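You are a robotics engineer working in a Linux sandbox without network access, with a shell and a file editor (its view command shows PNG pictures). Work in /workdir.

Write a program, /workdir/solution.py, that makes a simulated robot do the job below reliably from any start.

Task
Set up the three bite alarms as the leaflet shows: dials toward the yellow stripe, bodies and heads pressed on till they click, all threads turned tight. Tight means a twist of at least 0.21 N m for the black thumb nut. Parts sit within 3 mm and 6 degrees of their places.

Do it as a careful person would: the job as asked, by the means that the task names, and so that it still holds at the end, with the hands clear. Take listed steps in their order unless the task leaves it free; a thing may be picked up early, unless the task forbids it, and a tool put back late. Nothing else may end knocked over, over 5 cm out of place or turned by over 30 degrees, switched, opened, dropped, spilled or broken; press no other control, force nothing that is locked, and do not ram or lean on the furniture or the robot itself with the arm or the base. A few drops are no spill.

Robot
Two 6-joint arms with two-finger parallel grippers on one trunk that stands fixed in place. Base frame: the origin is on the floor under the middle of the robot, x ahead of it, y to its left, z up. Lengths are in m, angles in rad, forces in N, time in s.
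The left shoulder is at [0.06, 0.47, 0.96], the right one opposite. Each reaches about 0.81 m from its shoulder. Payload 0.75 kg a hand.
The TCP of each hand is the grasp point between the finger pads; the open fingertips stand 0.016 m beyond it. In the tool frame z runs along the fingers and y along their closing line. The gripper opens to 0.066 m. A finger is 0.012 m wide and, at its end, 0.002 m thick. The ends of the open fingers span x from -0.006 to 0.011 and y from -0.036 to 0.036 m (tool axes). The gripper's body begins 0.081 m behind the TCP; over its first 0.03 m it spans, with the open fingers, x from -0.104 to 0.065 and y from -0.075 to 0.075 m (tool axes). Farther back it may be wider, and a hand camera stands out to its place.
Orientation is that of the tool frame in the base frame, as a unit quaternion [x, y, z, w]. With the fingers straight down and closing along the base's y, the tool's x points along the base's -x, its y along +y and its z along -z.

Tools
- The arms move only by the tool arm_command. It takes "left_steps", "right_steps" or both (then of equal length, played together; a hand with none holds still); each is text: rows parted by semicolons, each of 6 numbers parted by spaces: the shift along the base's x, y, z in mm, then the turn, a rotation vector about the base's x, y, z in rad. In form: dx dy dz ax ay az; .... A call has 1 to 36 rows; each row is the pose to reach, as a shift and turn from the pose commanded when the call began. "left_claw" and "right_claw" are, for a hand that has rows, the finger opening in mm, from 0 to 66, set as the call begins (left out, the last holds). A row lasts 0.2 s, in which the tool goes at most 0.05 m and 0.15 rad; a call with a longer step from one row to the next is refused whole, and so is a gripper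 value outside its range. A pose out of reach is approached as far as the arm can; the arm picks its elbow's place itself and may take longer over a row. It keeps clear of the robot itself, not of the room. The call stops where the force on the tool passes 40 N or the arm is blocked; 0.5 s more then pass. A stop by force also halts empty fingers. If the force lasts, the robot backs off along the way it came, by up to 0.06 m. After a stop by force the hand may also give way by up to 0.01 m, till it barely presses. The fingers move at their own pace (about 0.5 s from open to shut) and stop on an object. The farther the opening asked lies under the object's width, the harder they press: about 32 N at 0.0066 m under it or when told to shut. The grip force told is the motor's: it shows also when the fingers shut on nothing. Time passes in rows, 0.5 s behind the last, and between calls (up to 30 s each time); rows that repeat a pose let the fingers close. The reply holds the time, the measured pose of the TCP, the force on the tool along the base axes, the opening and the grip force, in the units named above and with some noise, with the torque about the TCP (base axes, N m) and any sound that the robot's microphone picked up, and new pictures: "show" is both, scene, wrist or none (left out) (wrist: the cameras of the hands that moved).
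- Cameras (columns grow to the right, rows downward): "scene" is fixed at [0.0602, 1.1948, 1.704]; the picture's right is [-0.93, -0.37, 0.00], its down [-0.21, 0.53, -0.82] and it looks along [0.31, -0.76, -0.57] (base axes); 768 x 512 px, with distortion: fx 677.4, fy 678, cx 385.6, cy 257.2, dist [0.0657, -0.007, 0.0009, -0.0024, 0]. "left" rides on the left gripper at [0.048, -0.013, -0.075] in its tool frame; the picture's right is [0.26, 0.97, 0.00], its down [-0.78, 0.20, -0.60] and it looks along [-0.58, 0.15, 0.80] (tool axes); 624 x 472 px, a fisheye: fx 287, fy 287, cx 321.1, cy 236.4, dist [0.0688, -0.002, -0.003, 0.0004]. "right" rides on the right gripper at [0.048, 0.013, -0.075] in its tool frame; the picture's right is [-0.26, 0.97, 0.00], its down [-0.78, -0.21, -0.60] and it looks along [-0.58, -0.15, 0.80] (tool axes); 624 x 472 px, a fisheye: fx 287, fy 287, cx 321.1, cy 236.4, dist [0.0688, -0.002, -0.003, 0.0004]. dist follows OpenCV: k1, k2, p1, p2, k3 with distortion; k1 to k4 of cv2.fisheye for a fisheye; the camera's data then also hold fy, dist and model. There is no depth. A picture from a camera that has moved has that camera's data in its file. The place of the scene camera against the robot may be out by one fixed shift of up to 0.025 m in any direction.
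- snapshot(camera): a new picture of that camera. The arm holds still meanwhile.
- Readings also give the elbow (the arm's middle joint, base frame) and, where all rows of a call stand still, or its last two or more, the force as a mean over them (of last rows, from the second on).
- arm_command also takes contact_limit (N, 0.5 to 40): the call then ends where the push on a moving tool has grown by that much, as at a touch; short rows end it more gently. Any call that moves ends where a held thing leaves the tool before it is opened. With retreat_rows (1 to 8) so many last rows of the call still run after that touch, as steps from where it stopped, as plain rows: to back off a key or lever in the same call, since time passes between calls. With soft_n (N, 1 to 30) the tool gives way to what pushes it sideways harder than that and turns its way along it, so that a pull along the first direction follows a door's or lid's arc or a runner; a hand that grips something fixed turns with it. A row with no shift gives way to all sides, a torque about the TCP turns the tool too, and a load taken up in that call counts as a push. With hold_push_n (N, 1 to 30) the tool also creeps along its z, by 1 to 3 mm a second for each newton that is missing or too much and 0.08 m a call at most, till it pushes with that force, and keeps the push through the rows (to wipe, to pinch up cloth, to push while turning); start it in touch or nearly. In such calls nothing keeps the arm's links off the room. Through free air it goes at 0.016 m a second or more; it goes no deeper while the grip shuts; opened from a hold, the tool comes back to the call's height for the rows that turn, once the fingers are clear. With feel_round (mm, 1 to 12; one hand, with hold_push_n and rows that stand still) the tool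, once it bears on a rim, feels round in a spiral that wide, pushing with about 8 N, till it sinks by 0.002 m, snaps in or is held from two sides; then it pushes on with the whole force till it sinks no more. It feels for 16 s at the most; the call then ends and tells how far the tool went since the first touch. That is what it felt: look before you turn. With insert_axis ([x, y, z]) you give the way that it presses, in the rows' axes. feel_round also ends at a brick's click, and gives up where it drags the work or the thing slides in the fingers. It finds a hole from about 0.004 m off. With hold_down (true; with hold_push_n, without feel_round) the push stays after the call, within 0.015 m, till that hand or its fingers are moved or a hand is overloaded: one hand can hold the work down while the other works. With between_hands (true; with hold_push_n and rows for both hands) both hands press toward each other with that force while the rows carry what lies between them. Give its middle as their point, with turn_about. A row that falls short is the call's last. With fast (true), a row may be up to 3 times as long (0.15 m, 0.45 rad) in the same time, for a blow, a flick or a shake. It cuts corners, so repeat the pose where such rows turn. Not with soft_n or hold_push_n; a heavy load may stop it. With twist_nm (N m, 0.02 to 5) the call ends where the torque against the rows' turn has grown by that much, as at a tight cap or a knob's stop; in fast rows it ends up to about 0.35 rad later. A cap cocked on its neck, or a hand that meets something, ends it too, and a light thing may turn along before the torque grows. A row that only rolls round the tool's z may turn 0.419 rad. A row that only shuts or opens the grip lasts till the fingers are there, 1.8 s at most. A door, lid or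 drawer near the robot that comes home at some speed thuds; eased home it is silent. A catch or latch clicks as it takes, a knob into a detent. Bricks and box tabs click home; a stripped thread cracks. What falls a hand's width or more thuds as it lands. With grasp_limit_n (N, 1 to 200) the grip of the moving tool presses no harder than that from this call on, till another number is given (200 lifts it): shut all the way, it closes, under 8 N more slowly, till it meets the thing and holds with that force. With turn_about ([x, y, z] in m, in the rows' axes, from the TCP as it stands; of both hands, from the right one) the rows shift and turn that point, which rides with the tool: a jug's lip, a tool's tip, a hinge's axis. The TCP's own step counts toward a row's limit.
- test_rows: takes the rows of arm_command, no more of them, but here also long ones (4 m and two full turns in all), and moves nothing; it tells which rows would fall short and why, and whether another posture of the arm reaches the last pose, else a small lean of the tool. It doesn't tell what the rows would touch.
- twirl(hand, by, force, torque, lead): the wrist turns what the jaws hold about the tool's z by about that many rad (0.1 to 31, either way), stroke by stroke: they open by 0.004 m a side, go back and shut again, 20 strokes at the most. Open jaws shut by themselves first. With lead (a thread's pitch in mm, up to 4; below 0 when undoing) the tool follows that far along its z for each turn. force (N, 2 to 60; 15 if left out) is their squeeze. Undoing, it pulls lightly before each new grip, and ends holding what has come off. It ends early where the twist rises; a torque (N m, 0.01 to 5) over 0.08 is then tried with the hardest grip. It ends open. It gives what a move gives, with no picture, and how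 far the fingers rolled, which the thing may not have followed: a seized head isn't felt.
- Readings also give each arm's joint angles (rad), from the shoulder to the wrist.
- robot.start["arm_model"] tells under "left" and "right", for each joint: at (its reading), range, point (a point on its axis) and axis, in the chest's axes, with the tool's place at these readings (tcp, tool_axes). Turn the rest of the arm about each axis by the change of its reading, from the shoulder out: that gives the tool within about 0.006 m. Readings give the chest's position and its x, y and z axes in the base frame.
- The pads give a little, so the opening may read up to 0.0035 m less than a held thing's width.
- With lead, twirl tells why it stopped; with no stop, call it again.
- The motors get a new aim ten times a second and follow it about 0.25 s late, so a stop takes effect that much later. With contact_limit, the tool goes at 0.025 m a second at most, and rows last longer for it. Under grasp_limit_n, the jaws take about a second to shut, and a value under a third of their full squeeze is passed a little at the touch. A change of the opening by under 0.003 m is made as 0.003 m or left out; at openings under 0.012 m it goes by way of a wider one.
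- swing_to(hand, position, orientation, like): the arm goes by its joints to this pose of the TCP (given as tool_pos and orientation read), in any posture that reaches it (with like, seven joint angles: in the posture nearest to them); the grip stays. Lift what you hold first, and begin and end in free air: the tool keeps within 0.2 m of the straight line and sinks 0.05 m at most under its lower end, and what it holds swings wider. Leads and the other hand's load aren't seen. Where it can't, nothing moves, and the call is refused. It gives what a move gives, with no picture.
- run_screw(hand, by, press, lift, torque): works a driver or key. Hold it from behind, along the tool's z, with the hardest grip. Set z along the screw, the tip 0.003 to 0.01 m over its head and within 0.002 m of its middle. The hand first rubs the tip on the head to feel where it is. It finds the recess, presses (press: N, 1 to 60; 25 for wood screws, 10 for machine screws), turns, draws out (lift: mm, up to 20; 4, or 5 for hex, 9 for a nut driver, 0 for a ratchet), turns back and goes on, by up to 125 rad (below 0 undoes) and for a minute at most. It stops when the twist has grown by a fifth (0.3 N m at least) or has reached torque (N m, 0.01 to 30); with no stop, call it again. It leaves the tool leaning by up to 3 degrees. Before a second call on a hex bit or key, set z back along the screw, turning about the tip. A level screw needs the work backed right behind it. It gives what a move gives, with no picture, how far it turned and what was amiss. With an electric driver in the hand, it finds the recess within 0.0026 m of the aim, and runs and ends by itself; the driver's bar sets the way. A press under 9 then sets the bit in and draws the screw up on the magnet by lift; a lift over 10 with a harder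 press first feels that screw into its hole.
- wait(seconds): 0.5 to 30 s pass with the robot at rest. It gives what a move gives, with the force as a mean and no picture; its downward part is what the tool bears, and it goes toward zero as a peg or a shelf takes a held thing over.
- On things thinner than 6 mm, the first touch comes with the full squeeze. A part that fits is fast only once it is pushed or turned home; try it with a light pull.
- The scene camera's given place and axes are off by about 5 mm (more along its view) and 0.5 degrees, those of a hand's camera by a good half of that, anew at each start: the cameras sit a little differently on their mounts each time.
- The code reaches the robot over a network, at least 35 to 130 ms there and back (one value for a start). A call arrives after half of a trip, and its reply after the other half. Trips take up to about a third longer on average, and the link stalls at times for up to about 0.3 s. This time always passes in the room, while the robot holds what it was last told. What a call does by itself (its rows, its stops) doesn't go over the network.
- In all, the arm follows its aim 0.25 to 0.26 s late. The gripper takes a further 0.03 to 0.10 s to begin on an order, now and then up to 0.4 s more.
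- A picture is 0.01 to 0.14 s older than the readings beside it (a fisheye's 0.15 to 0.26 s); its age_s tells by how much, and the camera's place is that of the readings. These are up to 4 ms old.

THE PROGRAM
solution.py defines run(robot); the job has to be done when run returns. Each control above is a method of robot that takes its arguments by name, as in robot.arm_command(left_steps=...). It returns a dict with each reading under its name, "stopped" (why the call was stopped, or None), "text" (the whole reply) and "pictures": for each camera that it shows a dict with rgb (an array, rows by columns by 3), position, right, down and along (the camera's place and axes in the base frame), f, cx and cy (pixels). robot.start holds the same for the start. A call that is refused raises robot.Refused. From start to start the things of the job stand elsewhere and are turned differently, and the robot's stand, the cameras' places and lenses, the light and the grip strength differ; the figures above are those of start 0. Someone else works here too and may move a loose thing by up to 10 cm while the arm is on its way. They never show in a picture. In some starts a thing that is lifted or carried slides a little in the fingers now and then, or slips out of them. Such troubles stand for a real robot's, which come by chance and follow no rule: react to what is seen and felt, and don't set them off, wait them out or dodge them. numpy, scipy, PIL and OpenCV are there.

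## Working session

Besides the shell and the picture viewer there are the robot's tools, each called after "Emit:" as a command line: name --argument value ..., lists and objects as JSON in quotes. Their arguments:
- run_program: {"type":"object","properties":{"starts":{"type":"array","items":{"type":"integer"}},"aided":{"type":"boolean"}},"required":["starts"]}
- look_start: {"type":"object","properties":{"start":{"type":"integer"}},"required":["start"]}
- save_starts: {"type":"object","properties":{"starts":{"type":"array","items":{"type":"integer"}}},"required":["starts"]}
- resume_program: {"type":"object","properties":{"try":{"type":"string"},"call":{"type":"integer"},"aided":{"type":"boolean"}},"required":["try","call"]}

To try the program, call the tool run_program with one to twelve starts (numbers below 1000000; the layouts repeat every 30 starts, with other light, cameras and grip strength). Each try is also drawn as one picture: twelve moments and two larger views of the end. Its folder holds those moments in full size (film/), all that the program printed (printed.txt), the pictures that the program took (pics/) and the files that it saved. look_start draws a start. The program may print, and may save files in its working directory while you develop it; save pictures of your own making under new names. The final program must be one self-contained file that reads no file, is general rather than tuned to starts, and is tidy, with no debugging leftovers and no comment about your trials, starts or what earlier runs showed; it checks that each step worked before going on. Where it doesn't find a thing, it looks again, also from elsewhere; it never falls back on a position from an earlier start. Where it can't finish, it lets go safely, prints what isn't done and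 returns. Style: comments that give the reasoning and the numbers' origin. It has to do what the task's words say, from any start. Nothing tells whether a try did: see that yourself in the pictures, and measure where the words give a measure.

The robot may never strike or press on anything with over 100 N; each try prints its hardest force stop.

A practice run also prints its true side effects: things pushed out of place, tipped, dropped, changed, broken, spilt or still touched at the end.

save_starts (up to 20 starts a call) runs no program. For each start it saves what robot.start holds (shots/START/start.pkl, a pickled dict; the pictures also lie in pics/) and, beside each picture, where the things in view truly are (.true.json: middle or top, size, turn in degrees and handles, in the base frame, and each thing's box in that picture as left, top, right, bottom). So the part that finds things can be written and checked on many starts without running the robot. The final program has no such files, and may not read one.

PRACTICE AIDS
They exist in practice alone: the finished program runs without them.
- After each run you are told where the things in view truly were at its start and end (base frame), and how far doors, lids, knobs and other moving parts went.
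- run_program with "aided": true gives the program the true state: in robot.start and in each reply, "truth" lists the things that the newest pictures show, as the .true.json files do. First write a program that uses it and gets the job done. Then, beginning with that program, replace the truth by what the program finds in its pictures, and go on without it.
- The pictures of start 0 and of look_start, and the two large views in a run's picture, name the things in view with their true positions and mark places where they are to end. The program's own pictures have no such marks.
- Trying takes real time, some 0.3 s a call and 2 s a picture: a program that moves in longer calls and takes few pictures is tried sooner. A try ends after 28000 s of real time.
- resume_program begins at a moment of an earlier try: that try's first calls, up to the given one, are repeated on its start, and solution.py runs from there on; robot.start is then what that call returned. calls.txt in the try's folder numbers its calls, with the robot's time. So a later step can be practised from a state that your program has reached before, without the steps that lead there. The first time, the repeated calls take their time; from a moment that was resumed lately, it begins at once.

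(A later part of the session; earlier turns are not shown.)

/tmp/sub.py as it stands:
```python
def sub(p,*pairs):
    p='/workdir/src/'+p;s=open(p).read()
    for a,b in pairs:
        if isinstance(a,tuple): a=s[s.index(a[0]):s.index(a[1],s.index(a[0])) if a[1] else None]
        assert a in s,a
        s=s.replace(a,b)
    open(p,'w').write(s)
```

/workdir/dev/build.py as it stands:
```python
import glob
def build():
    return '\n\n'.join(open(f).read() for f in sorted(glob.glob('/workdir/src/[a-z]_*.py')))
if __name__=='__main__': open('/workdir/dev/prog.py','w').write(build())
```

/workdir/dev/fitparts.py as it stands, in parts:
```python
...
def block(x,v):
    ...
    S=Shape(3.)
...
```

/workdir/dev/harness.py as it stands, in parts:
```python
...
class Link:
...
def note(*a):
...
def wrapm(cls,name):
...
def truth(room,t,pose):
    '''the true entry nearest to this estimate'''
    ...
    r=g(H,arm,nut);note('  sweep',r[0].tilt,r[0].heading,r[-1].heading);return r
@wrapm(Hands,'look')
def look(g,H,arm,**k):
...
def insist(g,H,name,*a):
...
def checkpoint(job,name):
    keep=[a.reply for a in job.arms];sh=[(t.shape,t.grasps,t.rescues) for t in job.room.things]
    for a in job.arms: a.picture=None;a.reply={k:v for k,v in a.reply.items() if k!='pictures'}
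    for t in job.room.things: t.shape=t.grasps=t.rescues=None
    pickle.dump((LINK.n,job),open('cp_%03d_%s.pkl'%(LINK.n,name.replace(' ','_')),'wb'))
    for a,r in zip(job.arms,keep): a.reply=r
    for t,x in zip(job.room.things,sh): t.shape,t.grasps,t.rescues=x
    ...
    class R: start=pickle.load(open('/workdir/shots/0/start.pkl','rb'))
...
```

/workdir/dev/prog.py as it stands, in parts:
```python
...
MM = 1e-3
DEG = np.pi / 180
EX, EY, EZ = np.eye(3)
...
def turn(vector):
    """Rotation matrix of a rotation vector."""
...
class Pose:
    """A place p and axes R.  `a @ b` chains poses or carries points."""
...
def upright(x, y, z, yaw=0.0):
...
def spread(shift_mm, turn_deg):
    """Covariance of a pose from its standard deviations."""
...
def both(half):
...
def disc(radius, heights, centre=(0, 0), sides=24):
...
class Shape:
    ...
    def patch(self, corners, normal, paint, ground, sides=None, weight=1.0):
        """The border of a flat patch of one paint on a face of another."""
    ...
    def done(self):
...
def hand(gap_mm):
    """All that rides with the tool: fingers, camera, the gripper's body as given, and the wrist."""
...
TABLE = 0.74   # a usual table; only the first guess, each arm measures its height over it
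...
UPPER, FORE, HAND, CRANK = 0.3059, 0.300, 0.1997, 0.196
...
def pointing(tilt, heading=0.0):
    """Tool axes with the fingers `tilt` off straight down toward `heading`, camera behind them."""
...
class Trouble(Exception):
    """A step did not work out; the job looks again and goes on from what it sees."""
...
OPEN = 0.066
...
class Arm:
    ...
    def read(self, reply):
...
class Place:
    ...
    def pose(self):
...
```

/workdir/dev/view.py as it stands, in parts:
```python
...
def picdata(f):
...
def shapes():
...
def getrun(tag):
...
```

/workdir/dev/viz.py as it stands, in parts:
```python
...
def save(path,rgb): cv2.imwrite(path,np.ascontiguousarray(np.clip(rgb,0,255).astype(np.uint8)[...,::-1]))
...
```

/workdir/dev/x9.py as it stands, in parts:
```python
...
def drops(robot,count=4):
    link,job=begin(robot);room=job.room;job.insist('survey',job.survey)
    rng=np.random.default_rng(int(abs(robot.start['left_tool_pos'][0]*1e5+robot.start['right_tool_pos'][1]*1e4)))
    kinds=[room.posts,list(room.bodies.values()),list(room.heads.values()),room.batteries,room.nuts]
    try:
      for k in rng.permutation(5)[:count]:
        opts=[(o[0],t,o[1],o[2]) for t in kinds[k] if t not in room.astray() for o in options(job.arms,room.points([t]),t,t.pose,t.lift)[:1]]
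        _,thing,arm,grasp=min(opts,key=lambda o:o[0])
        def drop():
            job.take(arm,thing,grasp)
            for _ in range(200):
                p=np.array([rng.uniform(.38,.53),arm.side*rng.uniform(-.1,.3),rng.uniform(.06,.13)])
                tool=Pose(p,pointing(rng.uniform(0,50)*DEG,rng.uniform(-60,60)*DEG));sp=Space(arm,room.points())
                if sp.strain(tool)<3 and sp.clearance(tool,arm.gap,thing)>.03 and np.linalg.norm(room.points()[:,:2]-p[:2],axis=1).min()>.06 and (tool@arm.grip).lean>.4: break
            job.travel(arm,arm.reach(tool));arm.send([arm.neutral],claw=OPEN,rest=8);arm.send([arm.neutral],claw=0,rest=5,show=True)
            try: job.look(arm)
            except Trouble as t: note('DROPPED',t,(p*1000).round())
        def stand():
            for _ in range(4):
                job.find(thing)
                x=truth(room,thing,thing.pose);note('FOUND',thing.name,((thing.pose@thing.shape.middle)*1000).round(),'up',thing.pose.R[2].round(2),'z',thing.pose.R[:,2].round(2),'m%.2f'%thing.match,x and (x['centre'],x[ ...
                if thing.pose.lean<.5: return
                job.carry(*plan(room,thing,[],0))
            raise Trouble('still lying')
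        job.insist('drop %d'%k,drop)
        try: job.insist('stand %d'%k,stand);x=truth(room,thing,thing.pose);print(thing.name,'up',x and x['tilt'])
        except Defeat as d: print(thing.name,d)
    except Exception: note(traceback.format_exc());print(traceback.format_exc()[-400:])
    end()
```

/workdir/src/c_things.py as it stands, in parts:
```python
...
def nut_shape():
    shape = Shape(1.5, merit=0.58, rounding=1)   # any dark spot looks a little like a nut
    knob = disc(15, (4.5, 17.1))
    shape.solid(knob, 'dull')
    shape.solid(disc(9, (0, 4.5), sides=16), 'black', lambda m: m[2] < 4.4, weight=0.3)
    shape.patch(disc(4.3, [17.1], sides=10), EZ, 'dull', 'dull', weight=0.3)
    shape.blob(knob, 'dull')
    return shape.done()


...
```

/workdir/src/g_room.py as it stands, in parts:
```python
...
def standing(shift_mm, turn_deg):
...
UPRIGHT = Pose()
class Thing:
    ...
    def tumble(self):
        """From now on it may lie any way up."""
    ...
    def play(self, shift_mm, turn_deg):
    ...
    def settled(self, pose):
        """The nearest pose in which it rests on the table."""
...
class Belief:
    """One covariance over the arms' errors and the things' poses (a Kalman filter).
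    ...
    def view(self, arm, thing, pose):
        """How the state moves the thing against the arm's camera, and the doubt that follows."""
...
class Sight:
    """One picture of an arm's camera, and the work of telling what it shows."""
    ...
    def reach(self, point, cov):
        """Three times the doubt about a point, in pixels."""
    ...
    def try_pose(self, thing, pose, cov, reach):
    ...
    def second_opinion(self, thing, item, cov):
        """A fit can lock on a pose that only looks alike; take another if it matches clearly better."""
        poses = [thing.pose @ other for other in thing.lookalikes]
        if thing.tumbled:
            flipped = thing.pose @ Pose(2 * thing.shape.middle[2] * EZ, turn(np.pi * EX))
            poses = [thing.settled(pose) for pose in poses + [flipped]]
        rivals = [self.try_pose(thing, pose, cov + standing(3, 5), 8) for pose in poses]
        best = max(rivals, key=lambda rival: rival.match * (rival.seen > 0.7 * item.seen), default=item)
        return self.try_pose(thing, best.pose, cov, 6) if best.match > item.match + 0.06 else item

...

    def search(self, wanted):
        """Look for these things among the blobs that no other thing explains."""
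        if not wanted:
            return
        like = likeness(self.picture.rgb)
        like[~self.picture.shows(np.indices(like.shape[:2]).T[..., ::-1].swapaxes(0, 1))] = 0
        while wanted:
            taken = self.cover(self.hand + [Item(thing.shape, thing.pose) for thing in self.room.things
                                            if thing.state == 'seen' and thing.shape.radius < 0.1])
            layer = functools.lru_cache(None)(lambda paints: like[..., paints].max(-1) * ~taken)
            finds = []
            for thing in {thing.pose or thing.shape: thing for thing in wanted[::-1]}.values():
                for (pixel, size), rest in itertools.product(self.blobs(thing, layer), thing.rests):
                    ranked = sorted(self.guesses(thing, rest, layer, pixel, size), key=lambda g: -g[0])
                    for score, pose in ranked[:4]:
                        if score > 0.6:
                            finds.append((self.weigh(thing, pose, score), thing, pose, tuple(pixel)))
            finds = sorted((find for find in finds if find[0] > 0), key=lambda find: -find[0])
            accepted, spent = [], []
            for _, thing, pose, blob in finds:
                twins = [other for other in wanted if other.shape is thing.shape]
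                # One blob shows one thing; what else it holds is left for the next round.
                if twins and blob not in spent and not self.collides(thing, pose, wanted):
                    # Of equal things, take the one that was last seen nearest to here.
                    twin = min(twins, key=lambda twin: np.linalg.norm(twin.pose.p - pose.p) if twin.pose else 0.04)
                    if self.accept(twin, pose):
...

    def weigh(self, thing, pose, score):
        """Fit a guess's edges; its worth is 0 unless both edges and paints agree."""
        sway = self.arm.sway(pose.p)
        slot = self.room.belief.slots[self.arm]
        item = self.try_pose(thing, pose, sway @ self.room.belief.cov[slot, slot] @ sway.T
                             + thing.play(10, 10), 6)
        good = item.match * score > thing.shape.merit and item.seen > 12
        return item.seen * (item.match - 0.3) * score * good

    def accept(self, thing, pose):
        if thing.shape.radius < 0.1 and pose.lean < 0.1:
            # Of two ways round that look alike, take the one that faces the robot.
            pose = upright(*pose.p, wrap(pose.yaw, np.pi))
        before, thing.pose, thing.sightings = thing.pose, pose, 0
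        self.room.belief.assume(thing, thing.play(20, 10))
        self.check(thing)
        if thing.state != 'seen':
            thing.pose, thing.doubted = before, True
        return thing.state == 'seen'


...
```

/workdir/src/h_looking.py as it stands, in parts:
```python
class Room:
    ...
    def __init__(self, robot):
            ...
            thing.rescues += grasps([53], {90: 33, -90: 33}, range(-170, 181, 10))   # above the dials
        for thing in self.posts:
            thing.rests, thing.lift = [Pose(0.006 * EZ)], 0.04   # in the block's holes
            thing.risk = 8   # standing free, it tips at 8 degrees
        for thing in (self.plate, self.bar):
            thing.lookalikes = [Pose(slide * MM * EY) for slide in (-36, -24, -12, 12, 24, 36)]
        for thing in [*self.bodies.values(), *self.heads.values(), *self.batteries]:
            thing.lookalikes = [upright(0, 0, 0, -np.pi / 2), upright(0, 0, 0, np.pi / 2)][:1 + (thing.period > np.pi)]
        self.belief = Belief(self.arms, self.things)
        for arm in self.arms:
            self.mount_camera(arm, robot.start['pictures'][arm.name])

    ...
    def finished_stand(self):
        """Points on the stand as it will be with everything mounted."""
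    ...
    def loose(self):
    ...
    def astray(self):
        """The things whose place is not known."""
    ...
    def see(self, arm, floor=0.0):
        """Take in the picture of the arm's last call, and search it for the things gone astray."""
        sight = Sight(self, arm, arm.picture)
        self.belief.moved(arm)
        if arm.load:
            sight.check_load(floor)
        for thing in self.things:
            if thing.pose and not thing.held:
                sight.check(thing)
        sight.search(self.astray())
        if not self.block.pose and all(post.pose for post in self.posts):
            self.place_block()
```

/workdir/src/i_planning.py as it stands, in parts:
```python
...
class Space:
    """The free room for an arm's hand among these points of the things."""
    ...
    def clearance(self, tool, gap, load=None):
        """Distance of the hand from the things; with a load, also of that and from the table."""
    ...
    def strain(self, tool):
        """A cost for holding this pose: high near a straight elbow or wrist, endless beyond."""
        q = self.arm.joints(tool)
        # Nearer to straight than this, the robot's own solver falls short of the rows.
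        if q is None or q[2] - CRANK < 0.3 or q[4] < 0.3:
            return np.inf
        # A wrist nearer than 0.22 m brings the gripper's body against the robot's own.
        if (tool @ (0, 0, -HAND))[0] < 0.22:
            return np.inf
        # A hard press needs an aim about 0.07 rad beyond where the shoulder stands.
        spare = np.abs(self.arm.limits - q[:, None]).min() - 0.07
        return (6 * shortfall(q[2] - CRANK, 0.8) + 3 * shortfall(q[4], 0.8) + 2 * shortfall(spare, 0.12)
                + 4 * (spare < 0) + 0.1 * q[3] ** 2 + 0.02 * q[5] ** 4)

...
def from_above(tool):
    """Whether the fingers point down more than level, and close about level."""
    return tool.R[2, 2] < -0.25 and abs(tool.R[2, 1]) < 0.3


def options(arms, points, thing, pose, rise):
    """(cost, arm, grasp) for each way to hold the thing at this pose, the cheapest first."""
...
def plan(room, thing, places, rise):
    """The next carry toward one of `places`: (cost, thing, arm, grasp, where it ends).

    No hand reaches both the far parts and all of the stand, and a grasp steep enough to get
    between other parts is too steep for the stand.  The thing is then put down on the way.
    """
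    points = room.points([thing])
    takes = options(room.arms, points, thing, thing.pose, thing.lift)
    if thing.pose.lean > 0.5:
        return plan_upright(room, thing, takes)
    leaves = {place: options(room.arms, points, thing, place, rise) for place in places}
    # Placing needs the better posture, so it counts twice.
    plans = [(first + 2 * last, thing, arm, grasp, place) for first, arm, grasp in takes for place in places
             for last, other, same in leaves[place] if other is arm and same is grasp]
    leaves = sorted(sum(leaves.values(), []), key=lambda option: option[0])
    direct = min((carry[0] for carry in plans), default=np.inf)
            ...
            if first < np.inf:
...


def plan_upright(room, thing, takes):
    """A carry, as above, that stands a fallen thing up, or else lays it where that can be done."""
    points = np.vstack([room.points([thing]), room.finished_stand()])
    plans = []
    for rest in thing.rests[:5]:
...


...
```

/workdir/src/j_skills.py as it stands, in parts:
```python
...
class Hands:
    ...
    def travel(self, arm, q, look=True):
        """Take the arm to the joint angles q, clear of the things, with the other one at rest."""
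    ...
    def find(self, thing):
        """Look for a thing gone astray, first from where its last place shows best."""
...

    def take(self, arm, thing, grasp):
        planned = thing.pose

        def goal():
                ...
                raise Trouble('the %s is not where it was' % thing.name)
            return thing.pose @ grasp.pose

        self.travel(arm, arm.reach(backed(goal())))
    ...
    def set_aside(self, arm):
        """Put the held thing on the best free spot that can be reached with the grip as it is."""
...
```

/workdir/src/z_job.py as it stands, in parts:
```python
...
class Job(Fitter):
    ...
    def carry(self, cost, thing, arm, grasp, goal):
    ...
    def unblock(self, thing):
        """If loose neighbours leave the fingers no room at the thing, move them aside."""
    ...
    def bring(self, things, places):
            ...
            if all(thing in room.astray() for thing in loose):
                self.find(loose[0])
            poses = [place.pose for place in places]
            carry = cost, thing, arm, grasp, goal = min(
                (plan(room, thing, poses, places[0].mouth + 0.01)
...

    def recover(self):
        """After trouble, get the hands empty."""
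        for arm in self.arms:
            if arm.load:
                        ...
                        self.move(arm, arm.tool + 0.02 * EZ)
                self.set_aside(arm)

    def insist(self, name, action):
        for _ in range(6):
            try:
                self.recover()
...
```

```bash
cd /workdir; PYTHONPATH=/tmp python - <<'E'
from sub import sub
sub('g_room.py',
("""            poses = [thing.settled(pose) for pose in poses + [flipped]]
""","""            poses += [pose @ Pose(slide * MM * EZ) for pose in (thing.pose, flipped) for slide in range(-28, 29, 14)]
            poses = [thing.settled(pose) for pose in poses]
"""),
('''    def search(self, wanted):
        """Look for these things among the blobs that no other thing explains."""
''','''    def search(self, wanted, witness=None):
        """Look for these things among the blobs that no other thing explains.

        With a second picture as a witness, a guess need not show as well, but must fit both.
        """
'''),
("""                        if score > 0.6:
                            finds.append((self.weigh(thing, pose, score), thing, pose, tuple(pixel)))
""","""                        score += 0.2 * bool(witness)
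                        if score > 0.6:
                            finds.append((self.weigh(thing, pose, score, witness), thing, pose, tuple(pixel)))
"""),
(("    def weigh(self, thing, pose, score):","    def accept"),'''    def weigh(self, thing, pose, score, witness):
        """Fit a guess's edges; its worth is 0 unless both edges and paints agree."""
        sway = self.arm.sway(pose.p)
        slot = self.room.belief.slots[self.arm]
        item = self.try_pose(thing, pose, sway @ self.room.belief.cov[slot, slot] @ sway.T
                             + thing.play(10, 10), 6)
        if item.match * score < thing.shape.merit or item.seen < 12:
            return 0
        items = [item, witness.try_pose(thing, item.pose, spread(2, 1.5), 8)] if witness else [item]
        return score * sum(item.seen * (item.match - 0.3) for item in items)

'''))
sub('h_looking.py',
("        self.belief = Belief(self.arms, self.things)\n","        self.belief = Belief(self.arms, self.things)\n        self.sight = None   # the last picture\n"),
("        sight = Sight(self, arm, arm.picture)\n","        sight = self.sight = Sight(self, arm, arm.picture)\n"))
sub('i_planning.py',
("""        if (tool @ (0, 0, -HAND))[0] < 0.22:
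""","""        if (tool @ [(0, 0, -HAND), (-0.13, 0, -HAND)])[:, 0].min() < 0.22 - 0.05 * (tool.R[0, 0] > 0 and False):
"""),
("""    if thing.pose.lean > 0.5:
        return plan_upright(room, thing, takes)
""",""),
('''def plan_upright(room, thing, takes):
    """A carry, as above, that stands a fallen thing up, or else lays it where that can be done."""
    points = np.vstack([room.points([thing]), room.finished_stand()])
''','''def plan_upright(room, thing):
    """A carry, as above, that stands a fallen thing up, or else lays it where that can be done."""
    points = room.points([thing])
    takes = options(room.arms, points, thing, thing.pose, thing.lift)
    points = np.vstack([points, room.finished_stand()])
'''))
sub('i_planning.py',
("""        # A wrist nearer than 0.22 m brings the gripper's body against the robot's own.
        if (tool @ [(0, 0, -HAND), (-0.13, 0, -HAND)])[:, 0].min() < 0.22 - 0.05 * (tool.R[0, 0] > 0 and False):
""","""        # A wrist nearer than 0.22 m brings the gripper's body, wider toward -x, against the robot's own.
        if (tool @ [(0, 0, -HAND), (-0.07, 0, -HAND)])[:, 0].min() < 0.22:
"""))
sub('j_skills.py',
('''    def take(self, arm, thing, grasp):
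''','''    def identify(self, thing):
        """From one side, a fallen thing may pass for one that lies another way: search from two, close by."""
        points, sights = self.room.points(), []
        for side in (1, -1):
            views = []
            for arm, heading, tilt, far in itertools.product(
                    self.arms, (0, 20, 40), (0, 15, 30, 45), (0.12, 0.18, 0.24)):
                # A little ahead of the fingers, they hide nothing of it.
                tool = (Pose(thing.pose @ thing.shape.middle, pointing(tilt * DEG, side * heading * DEG))
                        @ Pose((0.03, 0, -far)))
                space = Space(arm, points)
                if space.strain(tool) < np.inf and space.clearance(tool, OPEN) > 0.02:
                    views.append((space.strain(tool) + 20 * far + (tilt - heading) / 20, arm, tool))
            if not views:
                return
            _, arm, tool = min(views, key=lambda view: view[0])
            self.travel(arm, arm.reach(tool))
            sights.append(self.room.sight)
        state, thing.state = thing.state, None
        sights[1].search([thing], sights[0])
        thing.doubted = 'seen' not in (state, thing.state)

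    def take(self, arm, thing, grasp):
'''),
("""            return thing.pose @ grasp.pose
""","""            tool = thing.pose @ grasp.pose
            # The fingertips keep 3 mm clear of the table.
            return tool + max(0, 0.003 - (tool @ hand(round(grasp.opening / MM)).cloud)[:, 2].min()) * EZ
"""))
sub('z_job.py',
("""                self.find(loose[0])
""","""                self.find(loose[0])
            self.recover()
"""),
('''    def recover(self):
        """After trouble, get the hands empty."""
''','''    def stand_up(self, thing):
        """Find out how a thing lies that may have fallen, and get it on its foot."""
        for _ in range(6):
            if thing.pose:
                self.identify(thing)
            if thing in self.room.astray():
                self.find(thing)
            elif thing.pose.lean < 0.5:
                thing.rests = [UPRIGHT]
                return
            else:
                self.unblock(thing)
                self.carry(*plan_upright(self.room, thing))
        raise Trouble('the %s does not stand' % thing.name)

    def recover(self):
        """After trouble, get the hands empty and what has fallen upright."""
'''),
("""                self.set_aside(arm)
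""","""                self.set_aside(arm)
        for thing in self.room.loose():
            if thing.tumbled:
                self.stand_up(thing)
"""))
E
python - <<'E'
s=open('/workdir/dev/harness.py').read()
s=s.replace("""@wrapm(Hands,'look')""","""@wrapm(Hands,'identify')
def identify(g,H,thing):
    g(H,thing);x=truth(H.room,thing,thing.pose)
    note('FOUND',thing.name,((thing.pose@thing.shape.middle)*1000).round(),'up',thing.pose.R[2].round(2),'z',thing.pose.R[:,2].round(2),'m%.2f'%thing.match,thing.state,thing.doubted,x and (x['centre'],x['yaw'],x['tilt']))
@wrapm(Hands,'look')""")
s=s.replace("""    for a in job.arms: a.picture=None;""","""    job.room.sight=None
    for a in job.arms: a.picture=None;""")
open('/workdir/dev/harness.py','w').write(s)
s=open('/workdir/dev/x9.py').read()
a=s.index("        def stand():");b=s.index("        job.insist('drop")
s=s[:a]+"        def stand(): pass\n"+s[b:]
open('/workdir/dev/x9.py','w').write(s)
E
python dev/build.py; cat solution.py
```

```text
import sys;sys.path.insert(0,'/workdir/dev')
from x9 import drops
def run(robot): drops(robot)
```

```bash
cd /workdir; PYTHONPATH=/tmp python - <<'E'
from sub import sub
sub('j_skills.py',
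("""        state, thing.state = thing.state, None
        sights[1].search([thing], sights[0])
        thing.doubted = 'seen' not in (state, thing.state)
""","""        seen, thing.state = thing.state == 'seen', None
        if not seen or thing.pose.p[2] < 0.07:   # else it has fallen into its place on the stand
            sights[1].search([thing], sights[0])
        thing.doubted = not seen and thing.state != 'seen'
"""))
sub('z_job.py',
("""            self.recover()
            poses""","""            self.stand_up_fallen()
            poses"""),
('''    def recover(self):
        """After trouble, get the hands empty and what has fallen upright."""
''','''    def stand_up_fallen(self):
        for thing in self.room.loose():
            if thing.tumbled:
                self.stand_up(thing)

    def recover(self):
        """After trouble, get the hands empty."""
'''),
("""                self.set_aside(arm)
        for thing in self.room.loose():
            if thing.tumbled:
                self.stand_up(thing)
""","""                self.set_aside(arm)
"""),
("""                self.find(thing)
                self.unblock(thing)
""","""                self.find(thing)
                self.stand_up_fallen()
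                self.unblock(thing)
"""))
E
sed -i 's/def stand(): pass/stand=job.stand_up_fallen/' dev/x9.py; python dev/build.py
```

```text
(no output)
```

Emit:
run_program --starts '[0,5,11,17,22,26]' --aided true

```text
start 0: the program ran to its end; ended at 438 s after 108 calls; force stops 0; side effects: none; picture: runs/025_start0/film.png
truly, at the start (base frame, m): square post middle [0.61, -0.218, 0.81], turned -90.0 degrees; square post middle [0.61, -0.282, 0.81], turned -90.0 degrees; buzz bar middle [0.456, 0.081, 0.754], turned -90.0 degrees; alarm battery middle [0.384, -0.256, 0.764], turned -110.0 degrees; alarm battery middle [0.646, -0.279, 0.764], turned -81.0 degrees; alarm battery middle [0.617, -0.39, 0.764], turned -111.0 degrees; black thumb nut middle [0.34, -0.107, 0.748], turned -102.0 degrees; black thumb nut middle [0.529, -0.26, 0.748], turned -106.0 degrees; red alarm body middle [0.459, 0.381, 0.773], turned -72.0 degrees; red alarm head middle [0.577, 0.453, 0.77], turned -70.0 degrees; green alarm body middle [0.469, 0.481, 0.773], turned -116.0 degrees; green alarm head middle [0.541, 0.275, 0.77], turned -89.0 degrees; blue alarm body middle [0.372, 0.25, 0.773], turned -97.0 degrees; blue alarm head middle [0.531, 0.347, 0.77], turned -122.0 degrees
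truly, at the end (base frame, m): square post middle [0.61, -0.218, 0.81], turned -90.0 degrees; square post middle [0.33, -0.298, 0.804], turned 89.0 degrees; buzz bar middle [0.456, 0.081, 0.754], turned -90.0 degrees; alarm battery middle [0.384, -0.256, 0.764], turned -110.0 degrees; alarm battery middle [0.646, -0.279, 0.764], turned -81.0 degrees; alarm battery middle [0.378, -0.4, 0.764], turned -91.0 degrees; black thumb nut middle [0.344, -0.023, 0.748], turned -178.0 degrees; black thumb nut middle [0.529, -0.26, 0.748], turned -106.0 degrees; red alarm body middle [0.333, 0.05, 0.773], turned -61.0 degrees; red alarm head middle [0.577, 0.453, 0.77], turned -70.0 degrees; green alarm body middle [0.469, 0.481, 0.773], turned -116.0 degrees; green alarm head middle [0.541, 0.275, 0.77], turned -89.0 degrees; blue alarm body middle [0.372, 0.25, 0.773], turned -97.0 degrees; blue alarm head middle [0.531, 0.347, 0.77], turned -122.0 degrees
red body up 0
nut up 180
stand 0: the post is not where it was
post up 0
battery up 0

start 5: the program ran to its end; ended at 341 s after 88 calls; force stops 0; side effects: none; picture: runs/025_start5/film.png
truly, at the start (base frame, m): square post middle [0.61, -0.218, 0.81], turned -90.0 degrees; square post middle [0.61, -0.282, 0.81], turned -90.0 degrees; buzz bar middle [0.456, 0.072, 0.754], turned -66.0 degrees; alarm battery middle [0.469, -0.389, 0.764], turned -61.0 degrees; alarm battery middle [0.645, -0.413, 0.764], turned -76.0 degrees; alarm battery middle [0.525, -0.296, 0.764], turned -57.0 degrees; black thumb nut middle [0.373, -0.19, 0.748], turned -55.0 degrees; black thumb nut middle [0.499, -0.183, 0.748], turned -76.0 degrees; red alarm body middle [0.358, 0.374, 0.773], turned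 -81.0 degrees; red alarm head middle [0.494, 0.48, 0.77], turned -100.0 degrees; green alarm body middle [0.488, 0.384, 0.773], turned -66.0 degrees; green alarm head middle [0.635, 0.305, 0.77], turned -72.0 degrees; blue alarm body middle [0.429, 0.295, 0.773], turned -115.0 degrees; blue alarm head middle [0.52, 0.311, 0.77], turned -91.0 degrees
truly, at the end (base frame, m): square post middle [0.61, -0.218, 0.81], turned -90.0 degrees; square post middle [0.61, -0.282, 0.81], turned -90.0 degrees; buzz bar middle [0.456, 0.072, 0.754], turned -66.0 degrees; alarm battery middle [0.33, -0.247, 0.764], turned 90.0 degrees; alarm battery middle [0.645, -0.413, 0.764], turned -76.0 degrees; alarm battery middle [0.525, -0.296, 0.764], turned -57.0 degrees; black thumb nut middle [0.373, -0.19, 0.748], turned -55.0 degrees; black thumb nut middle [0.439, -0.116, 0.748], turned -25.0 degrees; red alarm body middle [0.358, 0.374, 0.773], turned -81.0 degrees; red alarm head middle [0.494, 0.482, 0.77], turned -101.0 degrees; green alarm body middle [0.513, 0.066, 0.773], turned -64.0 degrees; green alarm head middle [0.635, 0.305, 0.77], turned -72.0 degrees; blue alarm body middle [0.429, 0.295, 0.773], turned -115.0 degrees; blue alarm head middle [0.427, 0.402, 0.77], turned -88.0 degrees
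green body up 0
blue head up 0
battery up 0
nut up 180

start 11: the program ran to its end; ended at 487 s after 118 calls; force stops 0; side effects: none; picture: runs/025_start11/film.png
truly, at the start (base frame, m): square post middle [0.61, -0.218, 0.81], turned -90.0 degrees; square post middle [0.61, -0.282, 0.81], turned -90.0 degrees; buzz bar middle [0.495, 0.043, 0.754], turned -90.0 degrees; alarm battery middle [0.483, -0.331, 0.764], turned -74.0 degrees; alarm battery middle [0.591, -0.42, 0.764], turned -62.0 degrees; alarm battery middle [0.73, -0.352, 0.764], turned -119.0 degrees; black thumb nut middle [0.396, -0.156, 0.748], turned -67.0 degrees; black thumb nut middle [0.599, -0.145, 0.748], turned -84.0 degrees; red alarm body middle [0.468, 0.37, 0.773], turned -68.0 degrees; red alarm head middle [0.523, 0.474, 0.77], turned -100.0 degrees; green alarm body middle [0.343, 0.363, 0.773], turned -65.0 degrees; green alarm head middle [0.603, 0.239, 0.77], turned -77.0 degrees; blue alarm body middle [0.409, 0.229, 0.773], turned -72.0 degrees; blue alarm head middle [0.634, 0.305, 0.77], turned -103.0 degrees
truly, at the end (base frame, m): square post middle [0.61, -0.218, 0.81], turned -90.0 degrees; square post middle [0.326, -0.302, 0.804], turned 179.0 degrees; buzz bar middle [0.33, 0.251, 0.754], turned -65.0 degrees; alarm battery middle [0.483, -0.331, 0.764], turned -74.0 degrees; alarm battery middle [0.43, -0.1, 0.764], turned -88.0 degrees; alarm battery middle [0.73, -0.352, 0.764], turned -119.0 degrees; black thumb nut middle [0.428, 0.027, 0.748], turned 178.0 degrees; black thumb nut middle [0.599, -0.145, 0.748], turned -84.0 degrees; red alarm body middle [0.468, 0.37, 0.773], turned -68.0 degrees; red alarm head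 middle [0.523, 0.474, 0.77], turned -100.0 degrees; green alarm body middle [0.343, 0.363, 0.773], turned -65.0 degrees; green alarm head middle [0.384, 0.04, 0.77], turned -141.0 degrees; blue alarm body middle [0.409, 0.229, 0.773], turned -72.0 degrees; blue alarm head middle [0.634, 0.305, 0.77], turned -103.0 degrees
battery up 0
stand 4: the nut is not where it was
nut up 0
post up 0
green head up 0

start 17: the program ran to its end; ended at 797 s after 164 calls; force stops 0; side effects: none; picture: runs/025_start17/film.png
truly, at the start (base frame, m): square post middle [0.61, -0.218, 0.81], turned -90.0 degrees; square post middle [0.61, -0.282, 0.81], turned -90.0 degrees; buzz bar middle [0.418, 0.013, 0.754], turned -96.0 degrees; alarm battery middle [0.493, -0.389, 0.764], turned -71.0 degrees; alarm battery middle [0.542, -0.312, 0.764], turned -111.0 degrees; alarm battery middle [0.702, -0.25, 0.764], turned -104.0 degrees; black thumb nut middle [0.515, -0.089, 0.748], turned -127.0 degrees; black thumb nut middle [0.413, -0.265, 0.748], turned -57.0 degrees; red alarm body middle [0.492, 0.381, 0.773], turned -118.0 degrees; red alarm head middle [0.611, 0.486, 0.77], turned -52.0 degrees; green alarm body middle [0.353, 0.342, 0.773], turned -117.0 degrees; green alarm head middle [0.498, 0.283, 0.77], turned -76.0 degrees; blue alarm body middle [0.588, 0.232, 0.773], turned -85.0 degrees; blue alarm head middle [0.561, 0.355, 0.77], turned -96.0 degrees
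truly, at the end (base frame, m): square post middle [0.61, -0.218, 0.81], turned -90.0 degrees; square post middle [0.328, -0.302, 0.804], turned -180.0 degrees; buzz bar middle [0.478, -0.305, 0.754], turned -116.0 degrees; alarm battery middle [0.493, -0.389, 0.764], turned -71.0 degrees; alarm battery middle [0.428, -0.053, 0.764], turned 92.0 degrees; alarm battery middle [0.702, -0.25, 0.764], turned -104.0 degrees; black thumb nut middle [0.515, -0.089, 0.748], turned -127.0 degrees; black thumb nut middle [0.413, -0.265, 0.748], turned -57.0 degrees; red alarm body middle [0.492, 0.381, 0.773], turned -118.0 degrees; red alarm head middle [0.611, 0.486, 0.77], turned -52.0 degrees; green alarm body middle [0.353, 0.342, 0.773], turned -117.0 degrees; green alarm head middle [0.498, 0.283, 0.77], turned -76.0 degrees; blue alarm body middle [0.481, 0.098, 0.773], turned -91.0 degrees; blue alarm head middle [0.421, 0.088, 0.77], turned -76.0 degrees
blue body up 0
battery up 0
stand 0: the post is not where it was
stand 0: the post is not where it was
stand 0: the post is not where it was
stand 0: the post is not where it was
stand 0: the post is not where it was
stand 0: the post is not where it was
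post stand 0 did not work out
stand 2: the post is not where it was
stand 2: the post is not where it was
blue head up 0

start 22: the program ran to its end; ended at 514 s after 116 calls; force stops 0; side effects: none; picture: runs/025_start22/film.png
truly, at the start (base frame, m): square post middle [0.61, -0.218, 0.81], turned -90.0 degrees; square post middle [0.61, -0.282, 0.81], turned -90.0 degrees; buzz bar middle [0.474, 0.072, 0.754], turned -72.0 degrees; alarm battery middle [0.406, -0.327, 0.764], turned -117.0 degrees; alarm battery middle [0.669, -0.394, 0.764], turned -79.0 degrees; alarm battery middle [0.613, -0.413, 0.764], turned -105.0 degrees; black thumb nut middle [0.545, -0.152, 0.748], turned -61.0 degrees; black thumb nut middle [0.459, -0.283, 0.748], turned -115.0 degrees; red alarm body middle [0.434, 0.397, 0.773], turned -117.0 degrees; red alarm head middle [0.518, 0.485, 0.77], turned -86.0 degrees; green alarm body middle [0.356, 0.431, 0.773], turned -114.0 degrees; green alarm head middle [0.589, 0.214, 0.77], turned -85.0 degrees; blue alarm body middle [0.521, 0.333, 0.773], turned -87.0 degrees; blue alarm head middle [0.502, 0.396, 0.77], turned -85.0 degrees
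truly, at the end (base frame, m): square post middle [0.61, -0.218, 0.81], turned -90.0 degrees; square post middle [0.61, -0.282, 0.81], turned -90.0 degrees; buzz bar middle [0.474, 0.072, 0.754], turned -72.0 degrees; alarm battery middle [0.333, -0.299, 0.764], turned -90.0 degrees; alarm battery middle [0.669, -0.394, 0.764], turned -79.0 degrees; alarm battery middle [0.613, -0.413, 0.764], turned -105.0 degrees; black thumb nut middle [0.545, -0.152, 0.748], turned -61.0 degrees; black thumb nut middle [0.426, -0.108, 0.748], turned -25.0 degrees; red alarm body middle [0.377, -0.2, 0.773], turned -149.0 degrees; red alarm head middle [0.518, 0.485, 0.77], turned -86.0 degrees; green alarm body middle [0.356, 0.431, 0.773], turned -114.0 degrees; green alarm head middle [0.425, -0.074, 0.765], turned -93.0 degrees; blue alarm body middle [0.521, 0.333, 0.773], turned -87.0 degrees; blue alarm head middle [0.502, 0.396, 0.77], turned -85.0 degrees
nut up 0
battery up 0
stand 2: no way to take the green head
stand 2: no way to take the green head
stand 2: no way to take the green head
stand 2: no way to take the green head
stand 2: no way to take the green head
stand 2: no way to take the green head
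green head stand 2 did not work out
stand 1: no way to take the green head
stand 1: no way to take the green head
stand 1: no way to take the green head
stand 1: no way to take the green head
stand 1: no way to take the green head
stand 1: no way to take the green head
red body stand 1 did not work out

start 26: the program ran to its end; ended at 408 s after 105 calls; force stops 0; side effects: none; picture: runs/025_start26/film.png
truly, at the start (base frame, m): square post middle [0.61, -0.218, 0.81], turned -90.0 degrees; square post middle [0.61, -0.282, 0.81], turned -90.0 degrees; buzz bar middle [0.453, 0.06, 0.754], turned -79.0 degrees; alarm battery middle [0.493, -0.36, 0.764], turned -73.0 degrees; alarm battery middle [0.541, -0.302, 0.764], turned -64.0 degrees; alarm battery middle [0.657, -0.342, 0.764], turned -110.0 degrees; black thumb nut middle [0.446, -0.214, 0.748], turned -88.0 degrees; black thumb nut middle [0.452, -0.275, 0.748], turned -75.0 degrees; red alarm body middle [0.405, 0.359, 0.773], turned -87.0 degrees; red alarm head middle [0.648, 0.497, 0.77], turned -125.0 degrees; green alarm body middle [0.488, 0.444, 0.773], turned -72.0 degrees; green alarm head middle [0.588, 0.238, 0.77], turned -70.0 degrees; blue alarm body middle [0.332, 0.179, 0.773], turned -94.0 degrees; blue alarm head middle [0.575, 0.391, 0.77], turned -86.0 degrees
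truly, at the end (base frame, m): square post middle [0.61, -0.218, 0.81], turned -90.0 degrees; square post middle [0.327, -0.4, 0.804], turned 180.0 degrees; buzz bar middle [0.453, 0.06, 0.754], turned -79.0 degrees; alarm battery middle [0.493, -0.36, 0.764], turned -73.0 degrees; alarm battery middle [0.541, -0.302, 0.764], turned -64.0 degrees; alarm battery middle [0.657, -0.342, 0.764], turned -110.0 degrees; black thumb nut middle [0.334, -0.139, 0.748], turned -35.0 degrees; black thumb nut middle [0.452, -0.275, 0.748], turned -75.0 degrees; red alarm body middle [0.405, 0.359, 0.773], turned -87.0 degrees; red alarm head middle [0.648, 0.497, 0.77], turned -125.0 degrees; green alarm body middle [0.334, -0.253, 0.773], turned -90.0 degrees; green alarm head middle [0.588, 0.238, 0.77], turned -70.0 degrees; blue alarm head middle [0.381, -0.103, 0.77], turned -120.0 degrees
blue head up 0
drop 4: a pose is out of the right arm's reach
nut up 180
green body up 0
post up 0
```

```bash
cd /workdir; for n in 0 5 26; do grep "nut" runs/025_start$n/notes.txt | grep FOUND| cut -c1-190; done; sed -n '/DROPPED the post/,$p' runs/025_start17/notes.txt | grep -v "HEARD\|doubt\|== " | cut -c1-190 | head -24; sed -n '/DROPPED the green head/,$p' runs/025_start22/notes.txt | grep -v "HEARD\|doubt\|== " | cut -c1-190 | head -8; grep -B6 -A3 "post is not" runs/025_start0/notes.txt | cut -c1-190
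```

```text
 52 FOUND nut [344. -23.   2.] up [ 0. -0.  1.] z [-0.  0.  1.] m0.90 seen False ([0.344, -0.023, 0.748], -178.0, 180)
 88 FOUND nut [ 441. -121.    3.] up [-0.  0.  1.] z [-0.  0.  1.] m0.93 seen False ([0.439, -0.116, 0.748], -25.0, 180)
 62 FOUND nut [ 333. -137.    4.] up [ 0. -0.  1.] z [-0.  0.  1.] m0.93 seen False ([0.334, -0.139, 0.748], -35.0, 180)
 92 DROPPED the post slipped out of the fingers [ 404. -138.  124.]
 94 FOUND post [ 448. -132.   64.] up [0. 0. 1.] z [0. 0. 1.] m0.05 None True None
 95   MOVED post [ 447.6 -132.4    0. ] [-25.4   0.2   5.7  74.6 -56.  -62.1] 0.89
 97 FOUND post [ 387. -141.    6.] up [-0.  1. -0.] z [ 1.   0.2 -0. ] m0.91 seen False ([0.358, -0.15, 0.748], -76.0, 90)
 97 take post right 90 -70 85 [ 325. -156.    8.]
 98 PRINT stand 0: the post is not where it was
100   MOVED post [ 325.2 -155.9    7.9] [-36.7 -70.7  -0.6 -88.8 -19.8   1.3] 0.84
100 FOUND post [ 351. -214.    5.] up [-1.  -0.1 -0. ] z [ 1.   0.2 -0. ] m0.84 seen False ([0.323, -0.221, 0.748], -77.0, 90)
100 take post right 180 -70 85 [ 289. -227.    7.]
101 PRINT stand 0: the post is not where it was
103 FOUND post [ 351. -212.    6.] up [-1.  -0.  -0.1] z [ 1.   0.2 -0.1] m0.86 seen False ([0.323, -0.221, 0.748], -77.0, 90)
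103 take post right 180 -70 85 [ 289. -225.    9.]
104 PRINT stand 0: the post is not where it was
106 FOUND post [ 351. -212.    7.] up [-0.  1. -0.] z [ 1.   0.2 -0. ] m0.87 seen False ([0.323, -0.221, 0.748], -77.0, 90)
106 take post right 90 -70 85 [ 288. -226.    7.]
107 PRINT stand 0: the post is not where it was
109 FOUND post [ 351. -212.    7.] up [-0.  1. -0.] z [ 1.   0.2 -0. ] m0.86 seen False ([0.323, -0.221, 0.748], -77.0, 90)
109 take post right 90 -70 85 [ 288. -225.    8.]
110 PRINT stand 0: the post is not where it was
111   MOVED post [ 288.4 -225.5    8.3] [ 97.8  22.5  -2.9 -38.  173.5  -0.6] 0.88
112 FOUND post [ 351. -212.    6.] up [-1. -0. -0.] z [ 1.   0.2 -0. ] m0.91 seen False ([0.323, -0.221, 0.748], -77.0, 90)
112 take post right 180 -70 85 [ 289. -225.    8.]
113 PRINT stand 0: the post is not where it was
113 take blue head left 0 10 26 [564. 361.   0.]
 59 DROPPED the green head slipped out of the fingers [477. -66.  98.]
 63 FOUND green head [491. -70.  30.] up [0. 0. 1.] z [0. 0. 1.] m0.04 None True ([0.425, -0.074, 0.765], -93.0, 90)
 68   MOVED green head [490.7 -69.9   0. ] [-27.6  -7.9  14.2  55.  -81.6 -45. ] 0.76
 71 FOUND green head [428. -76.  21.] up [ 0.9 -0.3  0. ] z [-1. -0.  0.] m0.58 None False ([0.425, -0.074, 0.765], -93.0, 90)
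 71 PRINT stand 2: no way to take the green head
 73 FOUND green head [427. -76.  24.] up [ 0.9 -0.5 -0. ] z [-1.   0.1 -0. ] m0.85 None False ([0.425, -0.074, 0.765], -93.0, 90)
 73 PRINT stand 2: no way to take the green head
 75 FOUND green head [427. -76.  23.] up [ 0.9 -0.5 -0. ] z [-1.   0.1 -0. ] m0.86 None False ([0.425, -0.074, 0.765], -93.0, 90)
 60 == stand 0 clock 248 real 320 wait 221
 61   MOVED post [ 461.7 -302.8    7.3] [  63.6   77.6   -2.1 -138.4  110.8   -0.1] 0.68
 62   doubt battery 0.18
 62 FOUND post [ 485. -277.    4.] up [-1.  -0.1 -0. ] z [-0.6 -0.8 -0. ] m0.88 seen False ([0.482, -0.275, 0.748], -116.0, 90)
 62 take post right 180 -70 85 [ 525. -227.    6.]
 63   MOVED post [ 524.8 -226.8    5.8] [-62.3 -75.2  -0.8   1.2  -5.5 179.1] 0.75
 63 PRINT stand 0: the post is not where it was
 65   MOVED post [ 462.6 -303.1    5.6] [  62.2   75.4   -1.1   -0.4   -0.  -179.9] 0.88
 65 FOUND post [ 485. -278.    5.] up [1.  0.1 0. ] z [-0.6 -0.8  0. ] m0.88 seen False ([0.482, -0.275, 0.748], -116.0, 90)
 65 take post right 0 -70 85 [ 525. -228.    5.]
```

```bash
cd /workdir; python dev/view.py 025_start17 102:c 103:c 104; cp /tmp/a.png /tmp/a1.png; python dev/view.py 025_start0 51:c 52:c 63;  python -c "
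from PIL import Image
ims=[Image.open('/tmp/a%s.png'%i) for i in (1,'')];s=Image.new('RGB',(ims[0].width,sum(i.height for i in ims)))
for k,i in enumerate(ims): s.paste(i,(0,k*i.height))
s.save('/tmp/a.png')"
```

```text
(no output)
```

View /tmp/a.png

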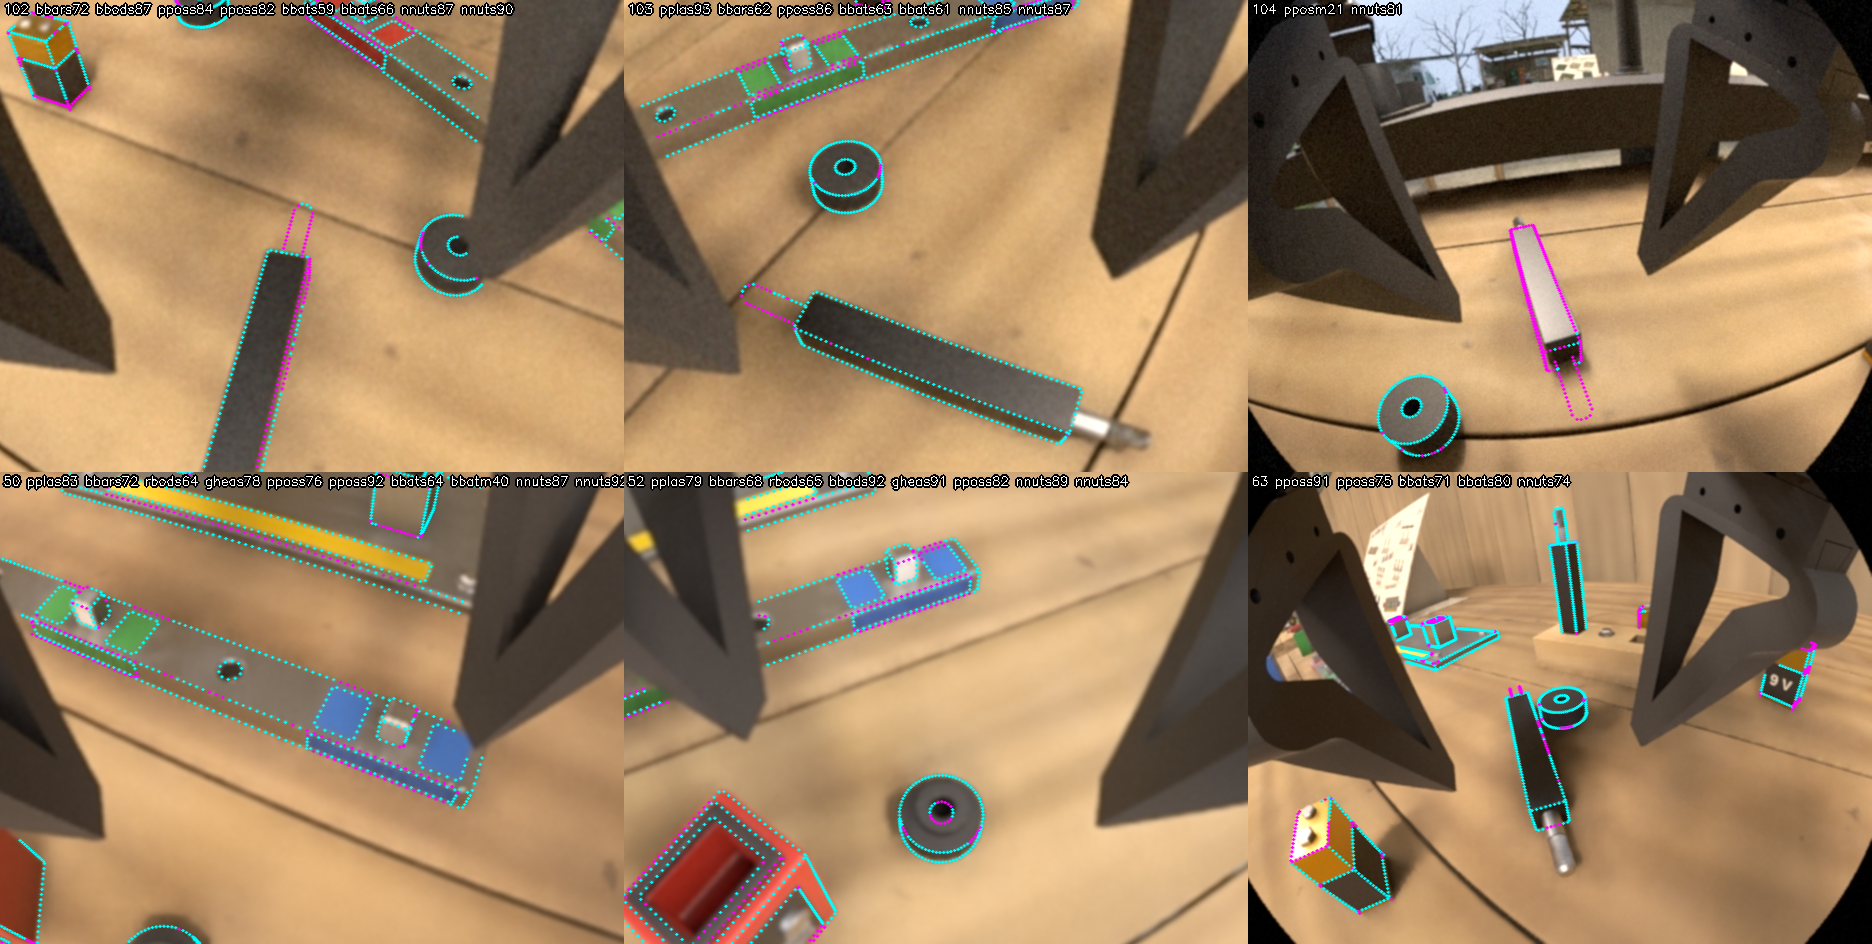

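```bash
cd /workdir; PYTHONPATH=/tmp python - <<'E'
from sub import sub
sub('g_room.py',
(("        poses = [thing.pose @ other for other in thing.lookalikes]","        best = max(rivals"),"""        poses = [thing.pose @ other for other in thing.lookalikes]
        rivals = [self.try_pose(thing, pose, cov + standing(3, 5), 8) for pose in poses]
"""),
("""    def accept(self, thing, pose):""",'''    def which_end(self, thing, witness):
        """A fallen thing's outline is much the same end for end; two pictures tell by the details."""
        def worth(pose):
            first = self.try_pose(thing, pose, thing.play(5, 5), 8)
            items = first, witness.try_pose(thing, first.pose, spread(2, 1.5), 8)
            return sum(item.seen * (item.match - 0.3) - ((item.pose - pose)[2] / 0.002) ** 2 for item in items)

        flipped = thing.pose @ Pose(2 * thing.shape.middle[2] * EZ, turn(np.pi * EX))
        return max((thing.settled(pose @ Pose(slide * MM * EZ))
                    for pose in (thing.pose, flipped) for slide in range(-28, 29, 14)), key=worth)

    def accept(self, thing, pose):'''))
sub('c_things.py',
("""    shape.patch(disc(4.3, [17.1], sides=10), EZ, 'dull', 'dull', weight=0.3)
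""","""    for z, normal in ((17.1, EZ), (0, -EZ)):
        shape.patch(disc(4.3, [z], sides=10), normal, 'dull', 'dull', weight=0.3)
"""))
sub('j_skills.py',
("""            sights[1].search([thing], sights[0])
""","""            sights[1].search([thing], sights[0])
        if thing.state == 'seen':
            sights[1].accept(thing, sights[1].which_end(thing, sights[0]))
"""))
sub('i_planning.py',("abs(tool.R[2, 1]) < 0.3","abs(tool.R[2, 1]) < 0.55"))
E
python dev/build.py
cat > /tmp/we.py <<'E'
import sys,re;sys.path.insert(0,'/workdir/dev')
from view import *
R=shapes()
for st in (0,5,11,17,22,26):
    run,log,PM=getrun('025_start%d'%st);L=log['looks']
    for line in open(run+'/notes.txt'):
        m=re.match(r' *(\d+) FOUND ([a-z ]+) \[(.*?)\].*seen False \(.*, (\d+)\)',line)
        if not m or int(m[1])>112: continue
        i=[l['n'] for l in L].index(int(m[1]));mid=np.array(m[3].split(),float)*MM;S=[]
        for t,(_,p,held,_,_) in zip(R.things,L[i]['things']): t.pose=p
        R.block.pose=L[i]['block']
        t=min((t for t in R.things if t.name==m[2]),key=lambda t:np.linalg.norm(t.pose@t.shape.middle-mid));t.tumble()
        for l in L[i-1:i+1]:
            class A: balance=l['balance'];eye=l['eye'];gap=l['gap'];mount=l['mount'];load=None
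            S.append(Sight(R,A,picdata(PM[l['n']])))
        p=S[1].which_end(t,S[0]);x=min((x for x in L[i]['truth'] if x['name'].endswith(m[2].split()[-1])),key=lambda x:np.linalg.norm(np.array(x['centre'])-mid-TABLE*EZ))
        print(st,m[1],m[2],'was %.0f/%.0f'%(np.linalg.norm((mid-x['centre'])[:2])*1000,t.pose.lean/DEG),'now %.0f/%.0f'%(np.linalg.norm((p@t.shape.middle-x['centre'])[:2])*1000,p.lean/DEG),'true',m[4],'flip' if p.R[:,2]@t.pose.R[:,2]<0 else '')
E
python /tmp/we.py | column -c 200
```

```text
bash: column: command not found
Exception ignored on flushing sys.stdout:
BrokenPipeError: [Errno 32] Broken pipe
```

```bash
cd /workdir; python /tmp/we.py | paste - - 
```

```text
0 26 red body was 1/91 now 2/90 true 90 flip	0 41 red body was 2/0 now 2/0 true 0 
0 52 nut was 0/2 now 2/180 true 180 flip	0 62 post was 4/92 now 4/90 true 90 
0 65 post was 4/90 now 4/90 true 90 	0 87 battery was 1/88 now 1/90 true 90 
0 98 battery was 2/91 now 2/90 true 90 	0 108 battery was 1/2 now 2/0 true 0 
5 37 green body was 5/0 now 5/0 true 0 	5 46 blue head was 4/83 now 5/90 true 82 
5 57 blue head was 2/0 now 3/0 true 0 	5 69 battery was 5/89 now 4/90 true 90 
5 79 battery was 3/1 now 4/0 true 0 	5 88 nut was 5/2 now 5/180 true 180 flip
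11 24 battery was 2/90 now 3/90 true 90 	11 35 battery was 2/1 now 1/0 true 0 
11 71 nut was 2/2 now 3/0 true 0 	11 85 post was 30/89 now 2/90 true 90 
11 97 post was 3/92 now 2/90 true 90 flip	17 23 blue body was 2/90 now 5/90 true 90 
17 44 blue body was 4/90 now 4/90 true 90 	17 55 blue body was 3/1 now 4/0 true 0 
17 65 battery was 4/89 now 4/90 true 90 	17 75 battery was 4/90 now 3/90 true 90 
17 85 battery was 4/0 now 3/0 true 0 	17 97 post was 30/89 now 4/90 true 90 
17 100 post was 29/92 now 29/90 true 90 	17 103 post was 29/91 now 3/90 true 90 flip
17 106 post was 29/91 now 3/90 true 90 flip	17 109 post was 29/91 now 3/90 true 90 flip
17 112 post was 29/91 now 3/90 true 90 	22 22 nut was 4/91 now 4/90 true 90 
22 32 nut was 5/1 now 5/0 true 0 	22 41 battery was 3/90 now 4/90 true 90 
22 51 battery was 1/2 now 3/0 true 0 	22 93 red body was 3/88 now 3/90 true 90 
22 104 red body was 1/0 now 0/0 true 0 	26 23 blue head was 3/91 now 3/90 true 90 
26 33 blue head was 3/89 now 3/90 true 90 	26 44 blue head was 3/0 now 3/0 true 0 
26 62 nut was 2/1 now 3/180 true 180 flip	26 74 green body was 1/74 now 14/90 true 74 
26 85 green body was 4/1 now 5/0 true 0 	26 94 post was 2/90 now 2/90 true 90 
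26 105 post was 2/1 now 4/0 true 0 	
```

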